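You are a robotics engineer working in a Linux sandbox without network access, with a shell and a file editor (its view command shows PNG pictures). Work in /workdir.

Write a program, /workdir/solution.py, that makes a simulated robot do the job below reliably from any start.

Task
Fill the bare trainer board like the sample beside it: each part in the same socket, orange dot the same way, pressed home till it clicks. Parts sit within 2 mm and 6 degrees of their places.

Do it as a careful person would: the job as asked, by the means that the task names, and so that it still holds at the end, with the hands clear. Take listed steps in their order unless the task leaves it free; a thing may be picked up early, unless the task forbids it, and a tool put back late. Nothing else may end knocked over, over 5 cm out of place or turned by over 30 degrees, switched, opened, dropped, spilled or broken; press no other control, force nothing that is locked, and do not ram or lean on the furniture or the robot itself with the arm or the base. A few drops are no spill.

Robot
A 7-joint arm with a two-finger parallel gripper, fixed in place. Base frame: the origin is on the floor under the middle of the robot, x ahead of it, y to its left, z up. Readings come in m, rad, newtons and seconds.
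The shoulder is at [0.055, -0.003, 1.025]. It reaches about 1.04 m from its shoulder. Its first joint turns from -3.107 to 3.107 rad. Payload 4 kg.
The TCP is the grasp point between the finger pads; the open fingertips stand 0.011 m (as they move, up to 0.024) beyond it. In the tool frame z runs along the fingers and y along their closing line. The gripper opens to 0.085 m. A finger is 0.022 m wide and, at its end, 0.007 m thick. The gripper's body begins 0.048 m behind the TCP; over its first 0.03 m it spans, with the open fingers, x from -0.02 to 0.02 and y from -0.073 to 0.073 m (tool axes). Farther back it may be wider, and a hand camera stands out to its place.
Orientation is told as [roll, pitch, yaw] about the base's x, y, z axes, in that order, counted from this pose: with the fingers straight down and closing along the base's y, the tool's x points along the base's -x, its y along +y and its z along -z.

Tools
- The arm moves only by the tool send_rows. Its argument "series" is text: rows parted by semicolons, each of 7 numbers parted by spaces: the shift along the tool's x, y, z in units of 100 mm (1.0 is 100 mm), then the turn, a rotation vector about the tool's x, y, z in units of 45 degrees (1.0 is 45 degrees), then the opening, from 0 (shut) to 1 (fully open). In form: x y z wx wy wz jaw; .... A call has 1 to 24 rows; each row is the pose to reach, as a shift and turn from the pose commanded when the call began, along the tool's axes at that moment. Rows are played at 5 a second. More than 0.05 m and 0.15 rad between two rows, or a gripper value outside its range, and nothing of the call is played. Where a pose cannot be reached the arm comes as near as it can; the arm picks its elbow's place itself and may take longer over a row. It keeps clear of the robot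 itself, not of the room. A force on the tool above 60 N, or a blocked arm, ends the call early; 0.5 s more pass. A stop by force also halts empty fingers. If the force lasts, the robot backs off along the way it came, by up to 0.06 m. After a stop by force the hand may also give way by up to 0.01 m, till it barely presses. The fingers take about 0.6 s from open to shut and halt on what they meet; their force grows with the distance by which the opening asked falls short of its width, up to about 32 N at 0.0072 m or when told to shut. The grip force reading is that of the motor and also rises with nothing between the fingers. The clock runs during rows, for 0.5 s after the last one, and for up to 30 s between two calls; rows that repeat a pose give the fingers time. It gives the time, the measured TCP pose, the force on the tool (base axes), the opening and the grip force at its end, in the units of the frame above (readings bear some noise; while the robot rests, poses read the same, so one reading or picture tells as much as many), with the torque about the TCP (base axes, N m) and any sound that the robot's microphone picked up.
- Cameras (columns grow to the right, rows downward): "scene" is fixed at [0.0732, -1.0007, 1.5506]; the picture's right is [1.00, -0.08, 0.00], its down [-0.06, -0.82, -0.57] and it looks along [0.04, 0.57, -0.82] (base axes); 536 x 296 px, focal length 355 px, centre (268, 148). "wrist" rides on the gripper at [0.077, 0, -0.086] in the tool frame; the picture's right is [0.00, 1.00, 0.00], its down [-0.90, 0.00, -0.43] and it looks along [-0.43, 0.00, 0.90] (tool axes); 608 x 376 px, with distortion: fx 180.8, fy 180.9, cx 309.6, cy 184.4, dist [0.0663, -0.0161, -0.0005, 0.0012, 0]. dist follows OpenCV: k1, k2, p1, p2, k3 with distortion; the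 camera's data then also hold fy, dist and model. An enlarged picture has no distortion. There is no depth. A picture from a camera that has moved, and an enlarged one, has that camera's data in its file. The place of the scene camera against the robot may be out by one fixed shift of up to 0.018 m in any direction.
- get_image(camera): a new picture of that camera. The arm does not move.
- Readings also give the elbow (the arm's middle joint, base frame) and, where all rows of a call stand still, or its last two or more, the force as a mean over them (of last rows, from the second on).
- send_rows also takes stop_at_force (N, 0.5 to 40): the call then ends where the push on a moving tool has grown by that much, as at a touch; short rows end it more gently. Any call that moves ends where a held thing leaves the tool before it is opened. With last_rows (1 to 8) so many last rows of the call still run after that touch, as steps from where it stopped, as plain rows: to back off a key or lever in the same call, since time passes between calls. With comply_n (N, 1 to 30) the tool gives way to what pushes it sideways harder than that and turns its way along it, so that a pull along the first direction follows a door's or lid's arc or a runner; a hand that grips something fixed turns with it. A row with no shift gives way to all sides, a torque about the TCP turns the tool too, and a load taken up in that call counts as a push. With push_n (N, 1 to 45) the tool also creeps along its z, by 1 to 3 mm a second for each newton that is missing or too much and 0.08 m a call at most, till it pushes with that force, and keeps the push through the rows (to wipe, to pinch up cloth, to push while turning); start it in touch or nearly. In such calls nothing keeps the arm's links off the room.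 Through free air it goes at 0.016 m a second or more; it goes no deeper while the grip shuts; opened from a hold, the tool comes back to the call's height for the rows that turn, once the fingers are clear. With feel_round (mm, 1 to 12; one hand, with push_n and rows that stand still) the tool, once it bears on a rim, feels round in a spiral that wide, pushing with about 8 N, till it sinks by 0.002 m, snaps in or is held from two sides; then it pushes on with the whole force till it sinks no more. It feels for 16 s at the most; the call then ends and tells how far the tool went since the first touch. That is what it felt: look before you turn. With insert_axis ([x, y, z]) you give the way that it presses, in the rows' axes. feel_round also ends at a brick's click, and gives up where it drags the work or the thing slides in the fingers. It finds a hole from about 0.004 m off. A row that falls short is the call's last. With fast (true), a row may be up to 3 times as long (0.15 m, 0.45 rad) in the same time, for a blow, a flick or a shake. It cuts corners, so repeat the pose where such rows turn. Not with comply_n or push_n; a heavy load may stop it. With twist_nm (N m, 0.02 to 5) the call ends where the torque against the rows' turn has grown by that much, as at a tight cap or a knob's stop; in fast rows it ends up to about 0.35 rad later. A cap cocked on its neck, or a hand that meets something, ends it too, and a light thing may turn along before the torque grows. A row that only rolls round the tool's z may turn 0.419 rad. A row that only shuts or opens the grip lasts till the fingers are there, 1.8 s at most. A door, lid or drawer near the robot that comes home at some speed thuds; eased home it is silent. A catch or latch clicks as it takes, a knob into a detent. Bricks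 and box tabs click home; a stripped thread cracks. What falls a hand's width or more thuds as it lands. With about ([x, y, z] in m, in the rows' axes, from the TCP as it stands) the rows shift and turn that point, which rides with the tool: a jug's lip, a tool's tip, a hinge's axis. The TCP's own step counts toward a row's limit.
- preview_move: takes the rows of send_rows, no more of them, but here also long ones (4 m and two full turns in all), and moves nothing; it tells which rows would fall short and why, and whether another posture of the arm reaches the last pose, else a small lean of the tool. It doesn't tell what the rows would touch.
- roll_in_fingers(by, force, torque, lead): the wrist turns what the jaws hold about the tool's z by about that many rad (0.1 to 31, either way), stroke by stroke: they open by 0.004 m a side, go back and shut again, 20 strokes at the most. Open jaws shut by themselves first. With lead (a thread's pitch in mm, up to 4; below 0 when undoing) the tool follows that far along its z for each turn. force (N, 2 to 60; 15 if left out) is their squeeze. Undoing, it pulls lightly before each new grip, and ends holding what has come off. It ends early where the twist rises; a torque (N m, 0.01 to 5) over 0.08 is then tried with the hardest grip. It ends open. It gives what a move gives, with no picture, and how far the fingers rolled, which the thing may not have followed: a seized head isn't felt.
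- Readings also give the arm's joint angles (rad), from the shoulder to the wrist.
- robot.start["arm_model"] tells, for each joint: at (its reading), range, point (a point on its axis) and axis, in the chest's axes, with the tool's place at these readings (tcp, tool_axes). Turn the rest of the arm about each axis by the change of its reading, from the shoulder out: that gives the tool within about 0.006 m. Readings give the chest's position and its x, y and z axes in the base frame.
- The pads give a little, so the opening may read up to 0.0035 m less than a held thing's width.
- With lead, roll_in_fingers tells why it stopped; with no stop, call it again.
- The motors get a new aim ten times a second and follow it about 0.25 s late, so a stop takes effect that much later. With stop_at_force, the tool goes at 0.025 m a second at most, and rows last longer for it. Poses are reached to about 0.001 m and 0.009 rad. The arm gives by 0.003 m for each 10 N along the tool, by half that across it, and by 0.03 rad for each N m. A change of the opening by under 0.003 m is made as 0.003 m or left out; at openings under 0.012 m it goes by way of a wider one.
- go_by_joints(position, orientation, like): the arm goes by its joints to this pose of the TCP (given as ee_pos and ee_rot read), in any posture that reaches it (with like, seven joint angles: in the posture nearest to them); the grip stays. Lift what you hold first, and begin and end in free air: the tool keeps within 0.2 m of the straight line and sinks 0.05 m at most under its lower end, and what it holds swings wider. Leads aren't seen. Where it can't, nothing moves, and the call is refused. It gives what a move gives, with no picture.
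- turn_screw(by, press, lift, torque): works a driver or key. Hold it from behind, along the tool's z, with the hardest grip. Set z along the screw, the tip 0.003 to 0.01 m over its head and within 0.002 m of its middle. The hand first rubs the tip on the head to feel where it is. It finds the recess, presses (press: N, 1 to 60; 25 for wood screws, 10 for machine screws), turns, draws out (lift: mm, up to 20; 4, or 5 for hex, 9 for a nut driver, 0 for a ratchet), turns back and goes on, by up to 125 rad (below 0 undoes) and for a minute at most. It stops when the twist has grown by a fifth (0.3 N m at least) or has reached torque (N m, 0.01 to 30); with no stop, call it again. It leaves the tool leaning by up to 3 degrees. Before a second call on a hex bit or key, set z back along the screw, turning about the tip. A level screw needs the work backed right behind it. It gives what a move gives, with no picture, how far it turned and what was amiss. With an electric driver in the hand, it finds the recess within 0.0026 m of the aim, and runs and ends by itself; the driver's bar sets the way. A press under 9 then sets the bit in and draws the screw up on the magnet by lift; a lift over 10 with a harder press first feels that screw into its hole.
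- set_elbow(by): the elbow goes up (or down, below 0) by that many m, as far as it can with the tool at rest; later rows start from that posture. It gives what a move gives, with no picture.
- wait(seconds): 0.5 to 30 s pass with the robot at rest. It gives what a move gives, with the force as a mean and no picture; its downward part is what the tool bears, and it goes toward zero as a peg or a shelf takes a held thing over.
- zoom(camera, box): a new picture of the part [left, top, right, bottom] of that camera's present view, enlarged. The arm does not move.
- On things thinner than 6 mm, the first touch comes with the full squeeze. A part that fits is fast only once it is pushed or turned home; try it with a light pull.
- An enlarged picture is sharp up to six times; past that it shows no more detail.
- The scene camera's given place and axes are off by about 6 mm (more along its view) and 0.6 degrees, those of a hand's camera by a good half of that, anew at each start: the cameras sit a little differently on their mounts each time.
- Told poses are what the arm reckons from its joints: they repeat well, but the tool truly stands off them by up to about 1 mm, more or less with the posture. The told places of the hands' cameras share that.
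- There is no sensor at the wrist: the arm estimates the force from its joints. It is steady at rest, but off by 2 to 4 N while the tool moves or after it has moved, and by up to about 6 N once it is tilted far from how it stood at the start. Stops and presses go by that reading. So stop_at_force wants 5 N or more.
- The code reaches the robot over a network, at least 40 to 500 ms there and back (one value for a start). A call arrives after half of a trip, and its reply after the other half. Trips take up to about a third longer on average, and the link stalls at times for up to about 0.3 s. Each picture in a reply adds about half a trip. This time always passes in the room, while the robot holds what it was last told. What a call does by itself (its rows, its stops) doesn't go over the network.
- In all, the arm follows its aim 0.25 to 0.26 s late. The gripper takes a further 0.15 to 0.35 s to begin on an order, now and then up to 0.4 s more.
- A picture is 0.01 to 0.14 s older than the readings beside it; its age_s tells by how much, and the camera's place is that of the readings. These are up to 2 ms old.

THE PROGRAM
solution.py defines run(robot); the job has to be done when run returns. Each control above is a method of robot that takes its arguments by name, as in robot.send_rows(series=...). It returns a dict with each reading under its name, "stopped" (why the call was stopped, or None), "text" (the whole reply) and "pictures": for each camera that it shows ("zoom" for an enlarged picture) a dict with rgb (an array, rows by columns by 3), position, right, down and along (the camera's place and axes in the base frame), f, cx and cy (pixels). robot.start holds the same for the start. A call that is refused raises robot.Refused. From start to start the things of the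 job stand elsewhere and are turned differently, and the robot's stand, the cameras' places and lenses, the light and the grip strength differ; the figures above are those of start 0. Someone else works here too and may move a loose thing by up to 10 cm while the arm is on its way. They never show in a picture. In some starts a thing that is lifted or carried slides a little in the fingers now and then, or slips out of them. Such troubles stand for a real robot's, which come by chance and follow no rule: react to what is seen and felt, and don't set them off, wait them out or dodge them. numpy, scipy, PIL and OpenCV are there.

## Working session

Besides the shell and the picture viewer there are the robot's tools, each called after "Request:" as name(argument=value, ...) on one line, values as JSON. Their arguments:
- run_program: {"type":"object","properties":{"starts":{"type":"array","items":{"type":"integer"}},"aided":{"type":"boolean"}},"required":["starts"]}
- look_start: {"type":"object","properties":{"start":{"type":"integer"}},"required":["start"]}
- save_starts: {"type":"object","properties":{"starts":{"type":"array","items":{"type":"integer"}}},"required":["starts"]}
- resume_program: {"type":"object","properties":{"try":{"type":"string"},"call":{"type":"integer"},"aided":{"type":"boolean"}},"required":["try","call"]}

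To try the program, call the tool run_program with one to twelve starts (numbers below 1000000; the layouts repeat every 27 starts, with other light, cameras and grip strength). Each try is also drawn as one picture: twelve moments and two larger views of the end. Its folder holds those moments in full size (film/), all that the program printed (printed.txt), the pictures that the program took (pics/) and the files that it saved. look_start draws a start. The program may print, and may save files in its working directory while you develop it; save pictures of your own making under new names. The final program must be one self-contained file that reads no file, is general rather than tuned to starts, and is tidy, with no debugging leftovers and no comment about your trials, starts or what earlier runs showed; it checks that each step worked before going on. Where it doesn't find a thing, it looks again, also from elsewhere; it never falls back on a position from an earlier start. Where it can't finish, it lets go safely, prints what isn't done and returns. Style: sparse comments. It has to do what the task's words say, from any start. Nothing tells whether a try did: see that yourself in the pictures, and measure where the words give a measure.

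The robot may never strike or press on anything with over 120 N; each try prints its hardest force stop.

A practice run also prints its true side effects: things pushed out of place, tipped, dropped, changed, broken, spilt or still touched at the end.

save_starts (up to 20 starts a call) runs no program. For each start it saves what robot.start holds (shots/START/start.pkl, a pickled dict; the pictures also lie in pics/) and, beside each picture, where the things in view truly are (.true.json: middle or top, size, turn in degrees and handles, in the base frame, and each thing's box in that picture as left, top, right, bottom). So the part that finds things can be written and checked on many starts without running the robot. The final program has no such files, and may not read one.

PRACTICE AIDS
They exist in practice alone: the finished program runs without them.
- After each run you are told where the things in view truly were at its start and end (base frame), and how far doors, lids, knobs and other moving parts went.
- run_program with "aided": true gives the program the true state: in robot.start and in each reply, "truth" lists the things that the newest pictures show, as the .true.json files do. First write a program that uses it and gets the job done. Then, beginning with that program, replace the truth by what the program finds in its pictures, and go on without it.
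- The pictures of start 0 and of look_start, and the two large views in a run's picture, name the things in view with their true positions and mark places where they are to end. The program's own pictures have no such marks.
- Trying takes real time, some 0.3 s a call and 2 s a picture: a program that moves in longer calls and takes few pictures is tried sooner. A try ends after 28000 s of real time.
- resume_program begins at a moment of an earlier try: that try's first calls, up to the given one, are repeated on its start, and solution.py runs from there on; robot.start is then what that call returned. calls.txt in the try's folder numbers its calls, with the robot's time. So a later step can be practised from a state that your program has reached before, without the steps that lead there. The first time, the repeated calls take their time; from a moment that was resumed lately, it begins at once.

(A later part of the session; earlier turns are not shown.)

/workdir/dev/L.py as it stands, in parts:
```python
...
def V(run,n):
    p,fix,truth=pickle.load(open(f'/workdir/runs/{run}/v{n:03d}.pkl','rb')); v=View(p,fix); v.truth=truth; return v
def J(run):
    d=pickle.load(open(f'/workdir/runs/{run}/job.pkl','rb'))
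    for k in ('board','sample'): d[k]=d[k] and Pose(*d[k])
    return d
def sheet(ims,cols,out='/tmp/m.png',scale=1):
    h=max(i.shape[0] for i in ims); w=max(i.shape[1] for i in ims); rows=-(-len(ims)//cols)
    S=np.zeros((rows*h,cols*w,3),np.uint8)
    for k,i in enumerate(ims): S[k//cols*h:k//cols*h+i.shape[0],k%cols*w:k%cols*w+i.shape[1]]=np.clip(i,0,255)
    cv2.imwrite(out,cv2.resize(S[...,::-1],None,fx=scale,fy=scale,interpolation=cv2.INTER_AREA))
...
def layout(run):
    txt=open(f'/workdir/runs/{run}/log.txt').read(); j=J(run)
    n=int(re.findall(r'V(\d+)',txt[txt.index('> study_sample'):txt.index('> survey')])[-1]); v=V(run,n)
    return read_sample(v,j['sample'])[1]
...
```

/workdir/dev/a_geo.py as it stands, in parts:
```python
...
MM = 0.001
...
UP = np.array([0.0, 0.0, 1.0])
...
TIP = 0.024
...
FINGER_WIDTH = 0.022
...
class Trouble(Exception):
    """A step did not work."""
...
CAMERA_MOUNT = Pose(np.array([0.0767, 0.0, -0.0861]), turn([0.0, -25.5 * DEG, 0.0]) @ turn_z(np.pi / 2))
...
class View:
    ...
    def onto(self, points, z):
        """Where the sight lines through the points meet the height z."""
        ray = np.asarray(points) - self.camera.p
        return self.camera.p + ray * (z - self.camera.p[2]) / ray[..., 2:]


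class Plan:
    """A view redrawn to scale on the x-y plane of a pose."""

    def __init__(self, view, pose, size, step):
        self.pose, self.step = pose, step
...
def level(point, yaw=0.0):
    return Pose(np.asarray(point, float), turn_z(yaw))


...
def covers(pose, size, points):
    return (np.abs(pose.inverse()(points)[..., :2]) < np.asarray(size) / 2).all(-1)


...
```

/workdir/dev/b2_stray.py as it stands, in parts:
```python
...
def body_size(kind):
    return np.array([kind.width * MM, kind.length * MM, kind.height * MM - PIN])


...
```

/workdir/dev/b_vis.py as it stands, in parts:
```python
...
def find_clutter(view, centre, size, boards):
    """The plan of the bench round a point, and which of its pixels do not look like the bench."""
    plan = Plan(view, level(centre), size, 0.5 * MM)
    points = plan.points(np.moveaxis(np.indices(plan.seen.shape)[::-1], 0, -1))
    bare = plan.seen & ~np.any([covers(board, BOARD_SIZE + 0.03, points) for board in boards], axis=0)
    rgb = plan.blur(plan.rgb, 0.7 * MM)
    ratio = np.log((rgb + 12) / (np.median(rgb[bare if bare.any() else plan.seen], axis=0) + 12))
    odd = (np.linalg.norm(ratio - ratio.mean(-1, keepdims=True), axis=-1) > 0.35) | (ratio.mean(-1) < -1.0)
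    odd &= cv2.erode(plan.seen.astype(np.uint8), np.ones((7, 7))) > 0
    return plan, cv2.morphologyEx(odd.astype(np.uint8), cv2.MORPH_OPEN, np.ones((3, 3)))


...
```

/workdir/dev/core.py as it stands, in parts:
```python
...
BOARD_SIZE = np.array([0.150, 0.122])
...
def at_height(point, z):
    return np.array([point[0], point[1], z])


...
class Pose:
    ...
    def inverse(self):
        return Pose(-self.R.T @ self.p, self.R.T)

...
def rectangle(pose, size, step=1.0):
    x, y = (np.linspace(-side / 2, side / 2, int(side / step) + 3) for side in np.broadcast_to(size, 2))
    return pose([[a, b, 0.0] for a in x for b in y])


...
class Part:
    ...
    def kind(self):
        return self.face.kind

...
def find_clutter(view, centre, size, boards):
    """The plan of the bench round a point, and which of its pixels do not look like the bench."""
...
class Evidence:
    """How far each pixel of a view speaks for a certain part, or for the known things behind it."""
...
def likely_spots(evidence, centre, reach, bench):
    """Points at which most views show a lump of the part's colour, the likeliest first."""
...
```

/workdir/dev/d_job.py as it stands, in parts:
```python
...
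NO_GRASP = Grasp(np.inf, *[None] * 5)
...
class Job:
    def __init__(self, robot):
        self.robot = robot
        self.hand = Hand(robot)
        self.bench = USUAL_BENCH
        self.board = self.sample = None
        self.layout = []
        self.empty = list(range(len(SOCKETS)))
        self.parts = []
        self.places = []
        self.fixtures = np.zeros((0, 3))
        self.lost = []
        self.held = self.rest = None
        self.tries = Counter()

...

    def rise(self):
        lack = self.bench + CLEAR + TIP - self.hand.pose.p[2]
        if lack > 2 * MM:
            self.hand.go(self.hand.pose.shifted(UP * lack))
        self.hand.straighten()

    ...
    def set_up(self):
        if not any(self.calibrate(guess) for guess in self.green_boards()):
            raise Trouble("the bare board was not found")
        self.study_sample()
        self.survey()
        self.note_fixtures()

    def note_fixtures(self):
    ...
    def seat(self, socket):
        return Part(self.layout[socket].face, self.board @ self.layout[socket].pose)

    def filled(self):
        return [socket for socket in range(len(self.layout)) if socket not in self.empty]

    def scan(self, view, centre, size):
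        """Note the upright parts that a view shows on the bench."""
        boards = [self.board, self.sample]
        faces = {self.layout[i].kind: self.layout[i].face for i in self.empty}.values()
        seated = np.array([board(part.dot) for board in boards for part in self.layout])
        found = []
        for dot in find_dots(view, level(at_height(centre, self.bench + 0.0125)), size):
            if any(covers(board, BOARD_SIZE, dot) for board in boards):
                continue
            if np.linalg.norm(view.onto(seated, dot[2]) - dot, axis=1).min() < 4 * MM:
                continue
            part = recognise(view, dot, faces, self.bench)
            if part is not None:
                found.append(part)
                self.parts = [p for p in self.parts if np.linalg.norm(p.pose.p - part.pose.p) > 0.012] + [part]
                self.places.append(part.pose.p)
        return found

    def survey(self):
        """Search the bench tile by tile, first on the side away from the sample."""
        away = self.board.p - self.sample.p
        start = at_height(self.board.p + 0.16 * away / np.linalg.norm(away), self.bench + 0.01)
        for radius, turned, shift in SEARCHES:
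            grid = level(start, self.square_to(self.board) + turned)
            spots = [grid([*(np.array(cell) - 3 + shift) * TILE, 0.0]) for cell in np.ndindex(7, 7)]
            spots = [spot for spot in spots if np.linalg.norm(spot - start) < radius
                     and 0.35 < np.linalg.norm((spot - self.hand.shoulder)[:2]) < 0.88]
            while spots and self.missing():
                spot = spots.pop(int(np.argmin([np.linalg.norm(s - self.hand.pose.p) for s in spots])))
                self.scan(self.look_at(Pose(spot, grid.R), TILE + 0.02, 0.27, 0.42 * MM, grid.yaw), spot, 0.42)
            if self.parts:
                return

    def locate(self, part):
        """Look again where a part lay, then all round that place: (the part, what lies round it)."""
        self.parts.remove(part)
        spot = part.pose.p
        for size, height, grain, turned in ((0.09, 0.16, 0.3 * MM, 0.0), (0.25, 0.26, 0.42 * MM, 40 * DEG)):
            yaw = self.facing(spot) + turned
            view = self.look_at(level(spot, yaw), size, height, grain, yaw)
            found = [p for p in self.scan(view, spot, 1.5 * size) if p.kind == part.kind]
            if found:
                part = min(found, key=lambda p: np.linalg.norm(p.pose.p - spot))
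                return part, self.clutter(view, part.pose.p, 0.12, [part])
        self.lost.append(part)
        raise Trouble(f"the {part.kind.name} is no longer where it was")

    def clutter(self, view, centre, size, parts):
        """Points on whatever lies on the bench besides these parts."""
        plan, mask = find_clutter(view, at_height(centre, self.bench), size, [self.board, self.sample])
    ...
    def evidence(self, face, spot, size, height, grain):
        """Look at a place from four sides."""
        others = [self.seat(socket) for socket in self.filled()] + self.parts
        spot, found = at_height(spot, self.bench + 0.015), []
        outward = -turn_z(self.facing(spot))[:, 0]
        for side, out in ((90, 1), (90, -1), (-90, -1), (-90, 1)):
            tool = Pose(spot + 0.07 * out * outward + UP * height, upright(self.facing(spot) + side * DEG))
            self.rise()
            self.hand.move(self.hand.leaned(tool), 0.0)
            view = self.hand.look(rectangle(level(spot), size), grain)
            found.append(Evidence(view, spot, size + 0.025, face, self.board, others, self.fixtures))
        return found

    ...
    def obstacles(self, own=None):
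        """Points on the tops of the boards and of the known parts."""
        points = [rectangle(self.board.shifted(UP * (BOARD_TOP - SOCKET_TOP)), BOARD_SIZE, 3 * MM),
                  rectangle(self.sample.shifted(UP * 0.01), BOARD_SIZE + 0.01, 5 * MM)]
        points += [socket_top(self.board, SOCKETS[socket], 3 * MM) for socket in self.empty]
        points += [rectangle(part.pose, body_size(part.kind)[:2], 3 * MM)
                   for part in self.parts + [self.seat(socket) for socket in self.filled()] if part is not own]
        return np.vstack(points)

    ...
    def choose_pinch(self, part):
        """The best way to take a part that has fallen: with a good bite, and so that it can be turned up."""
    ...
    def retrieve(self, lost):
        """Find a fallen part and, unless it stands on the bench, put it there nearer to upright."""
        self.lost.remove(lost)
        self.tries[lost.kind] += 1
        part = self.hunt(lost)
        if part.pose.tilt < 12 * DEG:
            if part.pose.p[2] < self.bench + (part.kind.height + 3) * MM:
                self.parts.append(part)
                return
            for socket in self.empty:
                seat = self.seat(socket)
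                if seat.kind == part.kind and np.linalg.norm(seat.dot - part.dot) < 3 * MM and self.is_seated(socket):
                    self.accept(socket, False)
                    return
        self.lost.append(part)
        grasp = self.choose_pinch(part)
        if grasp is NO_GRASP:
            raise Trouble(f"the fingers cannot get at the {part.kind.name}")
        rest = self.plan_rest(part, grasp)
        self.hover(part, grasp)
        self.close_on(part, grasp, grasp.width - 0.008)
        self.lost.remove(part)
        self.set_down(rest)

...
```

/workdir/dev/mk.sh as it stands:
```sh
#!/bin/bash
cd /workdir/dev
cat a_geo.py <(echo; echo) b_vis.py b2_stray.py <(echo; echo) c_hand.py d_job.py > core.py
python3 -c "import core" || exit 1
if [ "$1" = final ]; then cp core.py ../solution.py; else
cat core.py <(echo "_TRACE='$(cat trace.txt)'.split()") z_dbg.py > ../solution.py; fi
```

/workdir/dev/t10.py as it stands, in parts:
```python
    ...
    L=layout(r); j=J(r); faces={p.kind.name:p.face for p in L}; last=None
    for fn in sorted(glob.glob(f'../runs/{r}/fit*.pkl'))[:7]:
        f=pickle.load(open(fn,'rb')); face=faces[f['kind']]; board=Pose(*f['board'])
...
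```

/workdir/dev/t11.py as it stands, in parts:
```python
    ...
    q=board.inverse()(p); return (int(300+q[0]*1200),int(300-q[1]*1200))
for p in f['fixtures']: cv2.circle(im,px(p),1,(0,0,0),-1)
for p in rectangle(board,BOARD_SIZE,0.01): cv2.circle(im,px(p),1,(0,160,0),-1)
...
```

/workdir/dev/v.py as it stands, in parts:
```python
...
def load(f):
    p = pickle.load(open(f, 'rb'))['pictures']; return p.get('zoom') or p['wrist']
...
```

```bash
cd /workdir/dev; awk '$1>=520 && $1<=790' ../runs/016_start5/log.txt | cut -c1-130 | head -50; python3 - <<'E'
import pickle
p,fix,truth=pickle.load(open('/workdir/runs/016_start3/v011.pkl','rb'))
for t in truth: print(t['name'],t['centre'],t.get('tilt'))
E
```

```text
 522.4    DROP white chip lean 0.0
 522.4  ! insert Trouble('forced drop')
 522.4  TROUBLE forced drop
 522.4  > retrieve white@P([ 191.4 -608.8  811.2] y-0.1 t0.7) call 294
 522.4    > hunt white@P([ 191.4 -608.8  811.2] y-0.1 t0.7) call 294
 526.0      V73 2 tool P([ 207.1 -676.3  924.5] y-167.5 t179.7) 
 529.7      V74 2 tool P([ 176.7 -541.   925.2] y-168.0 t179.7) 
 538.9      V75 2 tool P([ 176.8 -540.6  924.7] y12.3 t179.9) 
 542.9      V76 2 tool P([ 205.8 -676.7  924.6] y12.0 t179.9) 
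 552.1      V77 2 tool P([ 236.7 -591.9  924.6] y-163.6 t179.9) 
 556.0      F [2.4, -3.4, -1.9] [ 196.1 -457.6  924.7] 0.0 36.6
 556.0      V78 2 tool P([ 196.5 -458.2  924.9] y-163.2 t179.9) 
 565.2      V79 2 tool P([ 196.  -457.1  923.9] y16.8 t179.7) 
 568.3      ELBOW [-0.897, 0.555, 0.607, 1.604, -0.351, 1.096, -1.251] -> [-1.021, 0.527, 0.408, 1.599, -0.236, 1.068, -1.354] [ 1
 570.4      V80 2 tool P([ 236.5 -591.3  924.6] y16.8 t179.7) 
 579.6      V81 1 tool P([ 154.  -601.5  854.6] y-171.4 t179.7) 
 582.2      V82 1 tool P([ 131.8 -463.8  855.3] y-171.4 t179.6) 
 590.5      V83 1 tool P([ 131.9 -462.6  854.6] y9.0 t179.8) 
 593.6      V84 1 tool P([ 152.8 -602.3  853.6] y8.9 t179.7) 
 602.2      V85 2 tool P([ 323.1 -638.1  925.7] y-157.8 t179.8) 
 606.0      V86 2 tool P([ 269.5 -508.4  924.7] y-157.7 t180.0) 
 615.1      V87 2 tool P([ 268.6 -508.6  923.9] y22.5 t179.9) 
 618.2      ELBOW [-0.857, 0.716, 0.611, 1.318, -0.41, 1.236, -1.264] -> [-0.915, 0.695, 0.496, 1.316, -0.33, 1.215, -1.319] [ 268
 618.2      F [1.0, -1.1, -4.8] [ 268.6 -508.3  924.1] 0.0 36.4
 620.4      V88 2 tool P([ 322.9 -638.5  925.2] y22.5 t180.0) 
 629.1      V89 2 tool P([  67.  -715.8  924.9] y-179.7 t175.3) 
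 632.7      V90 2 tool P([  66.  -576.6  924.5] y-179.2 t179.7) 
 642.0      V91 2 tool P([  65.8 -577.4  924.9] y0.8 t179.9) 
 645.6      ELBOW [-1.187, 0.819, 0.796, 1.197, -0.565, 1.344, -1.19] -> [-1.374, 0.744, 0.377, 1.187, -0.265, 1.262, -1.395] [  6
 647.9      V92 2 tool P([  67.9 -717.3  924.7] y0.8 t175.6) 
 658.2      V93 2 tool P([ 333.7 -736.1  923.5] y-159.7 t162.9) 
 661.7      V94 2 tool P([ 284.9 -605.9  924.8] y-159.6 t179.9) 
 670.8      V95 2 tool P([ 284.9 -605.5  925.2] y20.4 t179.7) 
 674.1      V96 4 tool P([ 334.3 -736.1  924.5] y20.5 t163.2) 
 684.5      V97 2 tool P([  67.4 -595.3  924. ] y-179.1 t179.8) 
 688.1      V98 2 tool P([  66.1 -454.7  924.2] y-179.4 t179.9) 
 697.3      V99 2 tool P([  66.4 -454.6  924.9] y0.7 t179.9) 
 701.0      ELBOW [-1.063, 0.536, 0.75, 1.686, -0.403, 1.082, -1.194] -> [-1.374, 0.466, 0.269, 1.674, -0.14, 1.019, -1.44] [  65.
 703.2      V100 2 tool P([  67.8 -594.4  924.5] y0.7 t179.7) 
 713.9      V101 4 tool P([ 309.  -844.1  923.8] y-163.5 t146.1) 
 719.0      V102 2 tool P([ 269.5 -709.7  925.5] y-163.5 t171.4) 
 728.6      V103 2 tool P([ 268.  -708.9  924.2] y16.3 t171.6) 
 732.2      V104 4 tool P([ 309.6 -843.9  925. ] y16.5 t146.1) 
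 740.4      SHORT [-1.368, 1.361, -0.707, 0.04, 0.079, 1.731, 0.569] out of reach, approached as far as the arm can: row 21 (row 2
 740.4      V105 2 tool P([ 384.1 -658.5  924.4] y147.6 t144.7) 
 747.8      V106 2 tool P([ 353.4 -423.4  924.7] y-145.0 t179.7) 
 751.2      ELBOW [-1.332, 0.679, -0.635, 1.428, 0.412, 1.169, 1.253] -> [-1.19, 0.623, -0.372, 1.435, 0.232, 1.127, 1.393] [ 353.
 758.9      V107 2 tool P([ 353.7 -424.4  924.3] y34.7 t179.8) 
 762.5      V108 2 tool P([ 433.8 -538.7  924.4] y34.7 t179.8) 
 771.9      V109 4 tool P([ 522.7 -617.3  924.4] y-143.2 t165.6) 
white ceramic chip [0.219, -0.47, 0.766] 0
purple boot chip [0.211, -0.397, 0.766] 0
black carrier chip [0.153, -0.431, 0.766] 0
battery module [0.059, -0.579, 0.767] 0
lamp bar [0.111, -0.577, 0.767] 0
clock oscillator [0.163, -0.694, 0.767] 0
switch block [0.16, -0.385, 0.767] 0
tape relay [0.169, -0.566, 0.767] 0
digit display [0.179, -0.649, 0.767] 0
digit display [0.15, -0.475, 0.767] 0
bare trainer board [0.04, -0.485, 0.771] 0
flux brush [0.04, -0.619, 0.766] 90
finished sample board [-0.137, -0.499, 0.776] 0
dead logic chip [-0.07, -0.645, 0.768] 0
dead logic chip [-0.09, -0.647, 0.768] 0
scrap tray [-0.09, -0.645, 0.77] 0
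```

```bash
cd /workdir/dev; cat > t13.py <<'E'
from L import *
import sys,glob
r=sys.argv[1]; name=sys.argv[2]; ns=[int(a) for a in sys.argv[3:]]; j=J(r); L=layout(r)
face=[p.face for p in L if name in p.kind.name][0]
fs=sorted(glob.glob(f'../runs/{r}/fit*.pkl')); f=pickle.load(open(fs[0],'rb'))
t=[t for n in ns for t in V(r,n).truth if name in t['name']][0]; c=at_height(t['centre'],j['bench']+0.015)
ev=[Evidence(V(r,n),c,0.1,face,j['board'],[],f['fixtures']) for n in ns]
print(t, face.colours, likely_spots(ev,c,0.03,j['bench']))
sheet([e.plan.rgb[::-1] for e in ev]+[np.repeat(((e.body+1)*127)[::-1,:,None],3,-1) for e in ev],len(ns))
E
python3 t13.py 016_start5 white 73 74 75 76; cp /tmp/m.png /tmp/a.png;  awk '$1>=265 && $1<=360' ../runs/016_start7/log.txt | cut -c1-150 | head -30; python3 t13.py 016_start7 lamp 38 39 40 41; python3 -c "
import cv2,numpy as np; cv2.imwrite('/tmp/m.png',np.hstack([cv2.imread('/tmp/a.png'),cv2.imread('/tmp/m.png')]))"
```

```text
{'name': 'white ceramic chip', 'centre': [0.228, -0.631, 0.769], 'size': [0.018, 0.051, 0.012], 'yaw': 172.0, 'tilt': 90, 'foot_top_z': [0.76, 0.778]} [array([202.6 , 192.11, 175.85], dtype=float32), (20, 15, 13)] []
 265.6      V35 1 tool P([  11.7 -544.7  854.2] y-4.8 t179.6) 
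 268.4      ELBOW [-1.269, 0.827, 0.728, 1.419, -0.574, 1.119, -1.134] -> [-1.56, 0.744, 0.182, 1.405, -0.145, 1.012, -1.452] [  11.3 -545.2  855.1] [
 270.3      V36 1 tool P([  -1.7 -684.1  854.4] y-5.2 t179.8) 
 270.3      FIT lamp @P([   5.8 -618.3  778.6] y-179.7 t173.7) score 0.46 onboard [-36.6 -33.2   2.1] ('err', array([ 1.3, -0.4, -1.4]), 'true tilt', 
 270.3    < hunt lamp @P([   5.8 -618.3  778.6] y-179.7 t173.7)
 270.3    > choose_pinch lamp @P([   5.8 -618.3  778.6] y-179.7 t173.7) call 150
 270.3    < choose_pinch G(c8.0 q(1, 1) open35.5 sNone heldP([ 8.  -0.  25.6] y-0.2 t31.3))
 270.3    > plan_rest lamp @P([   5.8 -618.3  778.6] y-179.7 t173.7) G(c8.0 q(1, 1) open35.5 sNone heldP([ 8.  -0.  25.6] y-0.2 t31.3)) call 150
 279.3      V37 2 tool P([ 217.9 -594.1  973.3] y104.9 t179.5) 
 279.3    < plan_rest P([ 173.5 -538.1  784.1] y50.4 t135.0)
 285.7    > close_on lamp @P([   5.8 -618.3  778.6] y-179.7 t173.7) G(c8.0 q(1, 1) open35.5 sNone heldP([ 8.  -0.  25.6] y-0.2 t31.3)) 0.0174 call 154
 291.7    > set_down P([ 173.5 -538.1  784.1] y50.4 t135.0) call 157
 305.4      letgo joints [-0.48, 1.02, 0.77, 1.88, 0.54, 0.26, -1.89] tool P([ 173.8 -536.9  784.7] y50.2 t135.3)
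 307.9  > retrieve lamp @P([ 158.4 -556.5  769.7] y50.9 t103.7) call 163
 307.9    > hunt lamp @P([ 158.4 -556.5  769.7] y50.9 t103.7) call 163
 317.2      V38 2 tool P([ 173.9 -621.3  925.2] y-169.8 t179.7) 
 320.2      ELBOW [-1.621, 0.96, -0.653, 0.862, 0.518, 1.452, 1.319] -> [-1.524, 0.906, -0.353, 0.874, 0.274, 1.401, 1.431] [ 173.9 -621.   925. ] [0.
 322.1      V39 2 tool P([ 148.7 -483.9  924.4] y-169.7 t179.7) 
 330.7      V40 2 tool P([ 148.9 -483.8  924.4] y10.8 t179.8) 
 334.0      V41 2 tool P([ 173.4 -621.1  924.5] y10.3 t180.0) 
 342.8      V42 2 tool P([ 123.  -716.4  924.7] y-175.3 t175.3) 
 346.1      V43 2 tool P([ 110.5 -576.7  924.8] y-174.9 t179.7) 
 354.6      V44 2 tool P([ 111.  -576.8  924.3] y5.0 t179.9) 
 357.8      ELBOW [-1.185, 0.784, 0.623, 1.187, -0.443, 1.302, -1.274] -> [-1.403, 0.735, 0.169, 1.173, -0.122, 1.243, -1.485] [ 110.6 -576.9  925.2] 
 359.8      V45 2 tool P([ 123.2 -715.9  924. ] y5.1 t175.2) 
{'name': 'lamp bar', 'centre': [0.164, -0.555, 0.766], 'size': [0.012, 0.026, 0.013], 'yaw': 88.0, 'tilt': 90, 'foot_top_z': [0.76, 0.772]} [array([ 59.64, 129.07,  54.37], dtype=float32)] []
```

View /tmp/m.png

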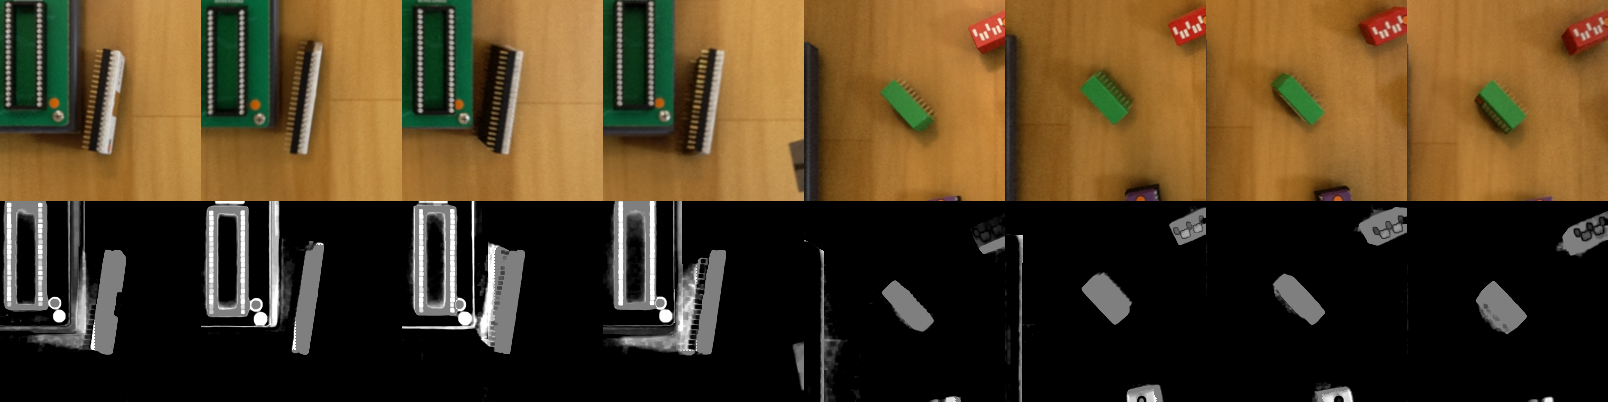

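```bash
cd /workdir/dev; cat > t14.py <<'E'
from L import *
import sys,glob
ims=[]
for r in sys.argv[1:]:
    f=pickle.load(open(sorted(glob.glob(f'../runs/{r}/fit*.pkl'))[0],'rb')); board=Pose(*f['board'])
    im=np.full((420,530,3),255,np.uint8)
    def px(p):
        q=board.inverse()(p); return (int(170+q[0]*900),int(200-q[1]*900))
    for p in f['fixtures']: cv2.circle(im,px(p),1,(120,120,120),-1)
    for p in rectangle(board,BOARD_SIZE,0.01): cv2.circle(im,px(p),1,(0,160,0),-1)
    for n,p,R in f['parts']: cv2.circle(im,px(p),7,(0,0,255),1)
    seen={}
    for n in range(13,0,-1):
        for t in V(r,n).truth or []: seen[t['name'],round(t['centre'][0],2),round(t['centre'][1],2)]=t
    for t in seen.values(): cv2.circle(im,px(t['centre']),2,(255,0,0),-1); cv2.putText(im,t['name'][:6],px(t['centre']),0,0.4,(255,0,0))
    ims.append(im)
sheet(ims,3)
E
python3 t14.py 016_start3 016_start5 016_start7;  for s in 5 7; do sed -n '/> survey call 3/,/> locate/p' ../runs/016_start$s/log.txt | head -12 | cut -c1-120; done
```

```text
  50.3  > survey call 31
  57.7    V8 4 tool P([ 160.2 -642.6  952.9] y89.8 t179.8) 
  68.0    V9 4 tool P([ 160.4 -422.5  953.2] y89.8 t179.8) 
  78.3    V10 4 tool P([ 440.3 -421.6  954.3] y90.2 t179.7) 
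  90.3  V11 4 tool P([ 140.  -572.8 1055.9] y97.8 t179.8) 
  95.6  V12 4 tool P([ 264.  -516.8 1047.2] y111.6 t179.7) 
 100.9  V13 2 tool P([ 344.9 -616.3 1045.8] y114.4 t173.4) 
 104.8  V14 2 tool P([ 285.9 -765.3 1046.5] y106.6 t152.9) 
 109.5  V15 4 tool P([ 387.3 -471.5 1047.9] y125.0 t179.8) 
 114.6  V16 2 tool P([ 472.9 -552.4 1045.1] y126.7 t171.6) 
 114.6  > locate lamp @P([ 349.9 -626.9  772.6] y-56.8 t0.0) call 70
  47.4  > survey call 32
  54.2    V8 4 tool P([  61.  -428.2  954.2] y89.9 t179.8) 
  62.1    V9 4 tool P([  60.8 -648.7  954.1] y89.9 t179.8) 
  74.5    V10 4 tool P([ 340.9 -648.2  953.5] y90.1 t175.7) 
  87.8    V11 4 tool P([ 341.3 -428.4  953.2] y89.7 t179.8) 
  98.5  V12 4 tool P([  42.3 -573.7 1055.9] y88.6 t179.9) 
 103.3  V13 4 tool P([ 205.  -507.5 1046.8] y105.6 t179.9) 
 108.1  V14 2 tool P([ 199.7 -702.  1047.1] y101.5 t167.2) 
 111.4  V15 4 tool P([ 265.6 -600.8 1046.4] y108.6 t179.8) 
 115.8  V16 4 tool P([ 379.7 -521.3 1046.7] y121.5 t179.9) 
 115.8  > locate lamp @P([ 157.2 -685.1  772.8] y34.5 t0.0) call 75
```

View /tmp/m.png

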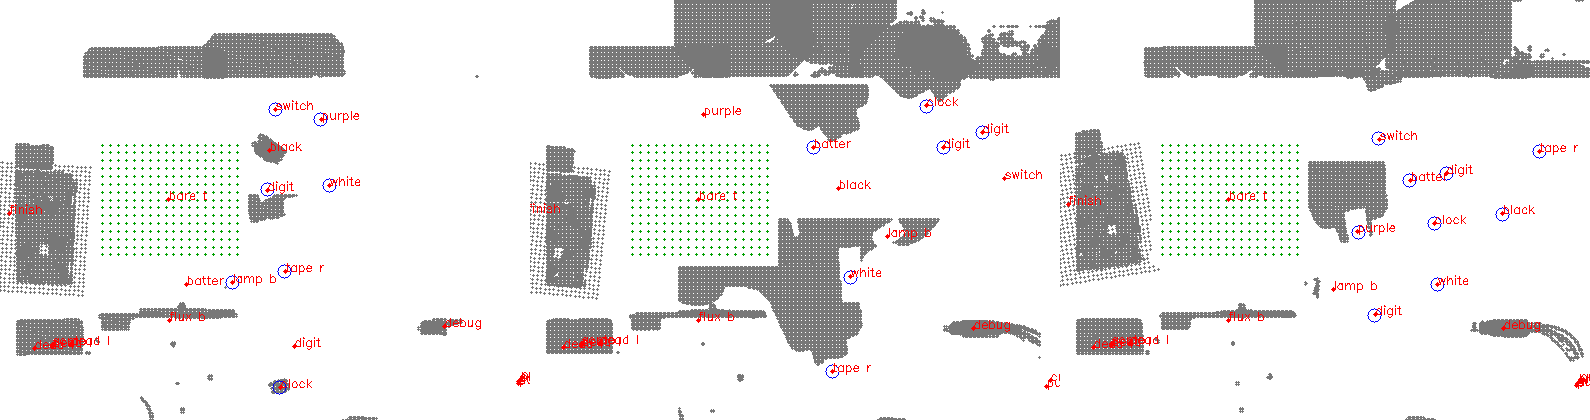

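```bash
cd /workdir/dev; mkdir -p old2; cp a_geo.py b_vis.py b2_stray.py c_hand.py d_job.py old2/
python3 - <<'E'
import re
def sub(fn,a,b):
    s=open(fn).read(); assert s.count(a)==1,(fn,a,s.count(a)); open(fn,'w').write(s.replace(a,b))
sub('a_geo.py','''        return self.camera.p + ray * (z - self.camera.p[2]) / ray[..., 2:]
''','''        return self.camera.p + ray * (z - self.camera.p[2]) / ray[..., 2:]

    def clear_of_fingers(self, points):
        """Which points are seen ahead of the fingertips, where the hand cannot hide them."""
        ray = self.tool.inverse()(points) - CAMERA_MOUNT.p
        return CAMERA_MOUNT.p[0] + ray[..., 0] / ray[..., 2] * (TIP - CAMERA_MOUNT.p[2]) > FINGER_WIDTH / 2 + 4 * MM
''')
sub('b_vis.py','''    bare = plan.seen & ~np.any(''','''    plan.seen &= view.clear_of_fingers(points)
    bare = plan.seen & ~np.any(''')
sub('d_job.py','''                self.places.append(part.pose.p)
''','''                self.places.append(part.pose.p)
                self.fixtures = self.fixtures[~covers(part.pose, body_size(part.kind)[:2] + 0.024, self.fixtures)]
''')
sub('d_job.py','''            spots = [spot for spot in spots if np.linalg.norm(spot - start) < radius
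                     and 0.35 < np.linalg.norm((spot - self.hand.shoulder)[:2]) < 0.88]
''','''            spots = [spot for spot in spots if np.linalg.norm(spot - start) < radius]
            spots = [self.in_range(spot) for spot in spots if np.linalg.norm(self.in_range(spot) - spot) < 0.1]
''')
sub('d_job.py','''    def rise(self):''','''    def in_range(self, point):
        """The nearest place that the camera can be brought over."""
        out = at_height(point - self.hand.shoulder, 0.0)
        return point + out * (np.clip(np.linalg.norm(out), 0.35, 0.88) / np.linalg.norm(out) - 1)

    def rise(self):''')
sub('d_job.py','''        self.lost = []
''','''        self.lost = []
        self.hemmed_in = []
''')
sub('d_job.py','''    def scan(self, view, centre, size):''','''    def known_parts(self):
        return self.parts + self.hemmed_in + [self.seat(socket) for socket in self.filled()]

    def scan(self, view, centre, size):''')
sub('d_job.py','''        others = [self.seat(socket) for socket in self.filled()] + self.parts
''','')
sub('d_job.py','face, self.board, others, self.fixtures','face, self.board, self.known_parts(), self.fixtures')
sub('d_job.py','''        points += [rectangle(part.pose, body_size(part.kind)[:2], 3 * MM)
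                   for part in self.parts + [self.seat(socket) for socket in self.filled()] if part is not own]
''','''        points += [rectangle(part.pose @ level(-UP * depth * MM), body_size(part.kind)[:2], 3 * MM)
                   for part in self.known_parts() if part is not own for depth in (0, part.kind.height)]
''')
sub('d_job.py','"""Points on the tops of the boards and of the known parts."""','"""Points on the boards and on the known parts."""')
sub('d_job.py','''        self.lost.append(part)
        grasp = self.choose_pinch(part)
        if grasp is NO_GRASP:
            raise Trouble(f"the fingers cannot get at the {part.kind.name}")
''','''        grasp = self.choose_pinch(part)
        if grasp is NO_GRASP:
            self.hemmed_in.append(part)
            raise Trouble(f"the fingers cannot get at the {part.kind.name}")
        self.lost.append(part)
''')
sub('d_job.py','''        else:
            self.survey()
            if not any(''','''        elif self.hemmed_in:
            self.tries[self.hemmed_in[0].kind] += 2
            self.lost.append(self.hemmed_in.pop(0))
        else:
            self.survey()
            if not any(''')
E
grep -n "def step" -A22 d_job.py
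```

```text
606:    def step(self):
607-        """Deal with a fallen part first, then with the part that is easiest to take, then search."""
608-        self.lost = [part for part in self.lost if part.kind in self.wanted()]
609-        parts = [part for part in self.parts if part.kind in self.open_kinds()]
610-        lost = [part for part in self.lost if part.kind in self.missing()
611-                and self.tries[part.kind] < (MOST_TRIES // 2 if parts else MOST_TRIES)]
612-        if lost:
613-            self.retrieve(lost[-1])
614-        elif parts:
615-            self.fit(min(parts, key=lambda p: self.choose_grasp(p, self.obstacles(p)).cost + self.tries[p.kind]))
616-        elif self.hemmed_in:
617-            self.tries[self.hemmed_in[0].kind] += 2
618-            self.lost.append(self.hemmed_in.pop(0))
619-        else:
620-            self.survey()
621-            if not any(part.kind in self.open_kinds() for part in self.parts):
622-                self.tries.update(self.open_kinds() * 3)
623-                self.lost = [Part(self.layout[socket].face, self.board) for socket in self.empty]
624-
625-    def fill(self):
626-        for _ in range(MOST_TRIES * len(SOCKETS)):
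627-            try:
628-                self.free_hand()
```

```bash
cd /workdir/dev; ./mk.sh; cat > t15.py <<'E'
from L import *
r='016_start5'; j=J(r); ims=[]
for n in (11,12,13):
    v=V(r,n); c=at_height(v.camera.p-0.18*0.36*v.tool.R[:,0],j['bench'])
    plan,mask=find_clutter(v,c,0.34,[j['board'],j['sample']]); im=plan.rgb.copy(); im[~plan.seen]*=0.4; im[mask>0,2]=255; ims.append(im[::-1])
sheet(ims,3,scale=0.6)
E
python3 t15.py
```

```text
(no output)
```

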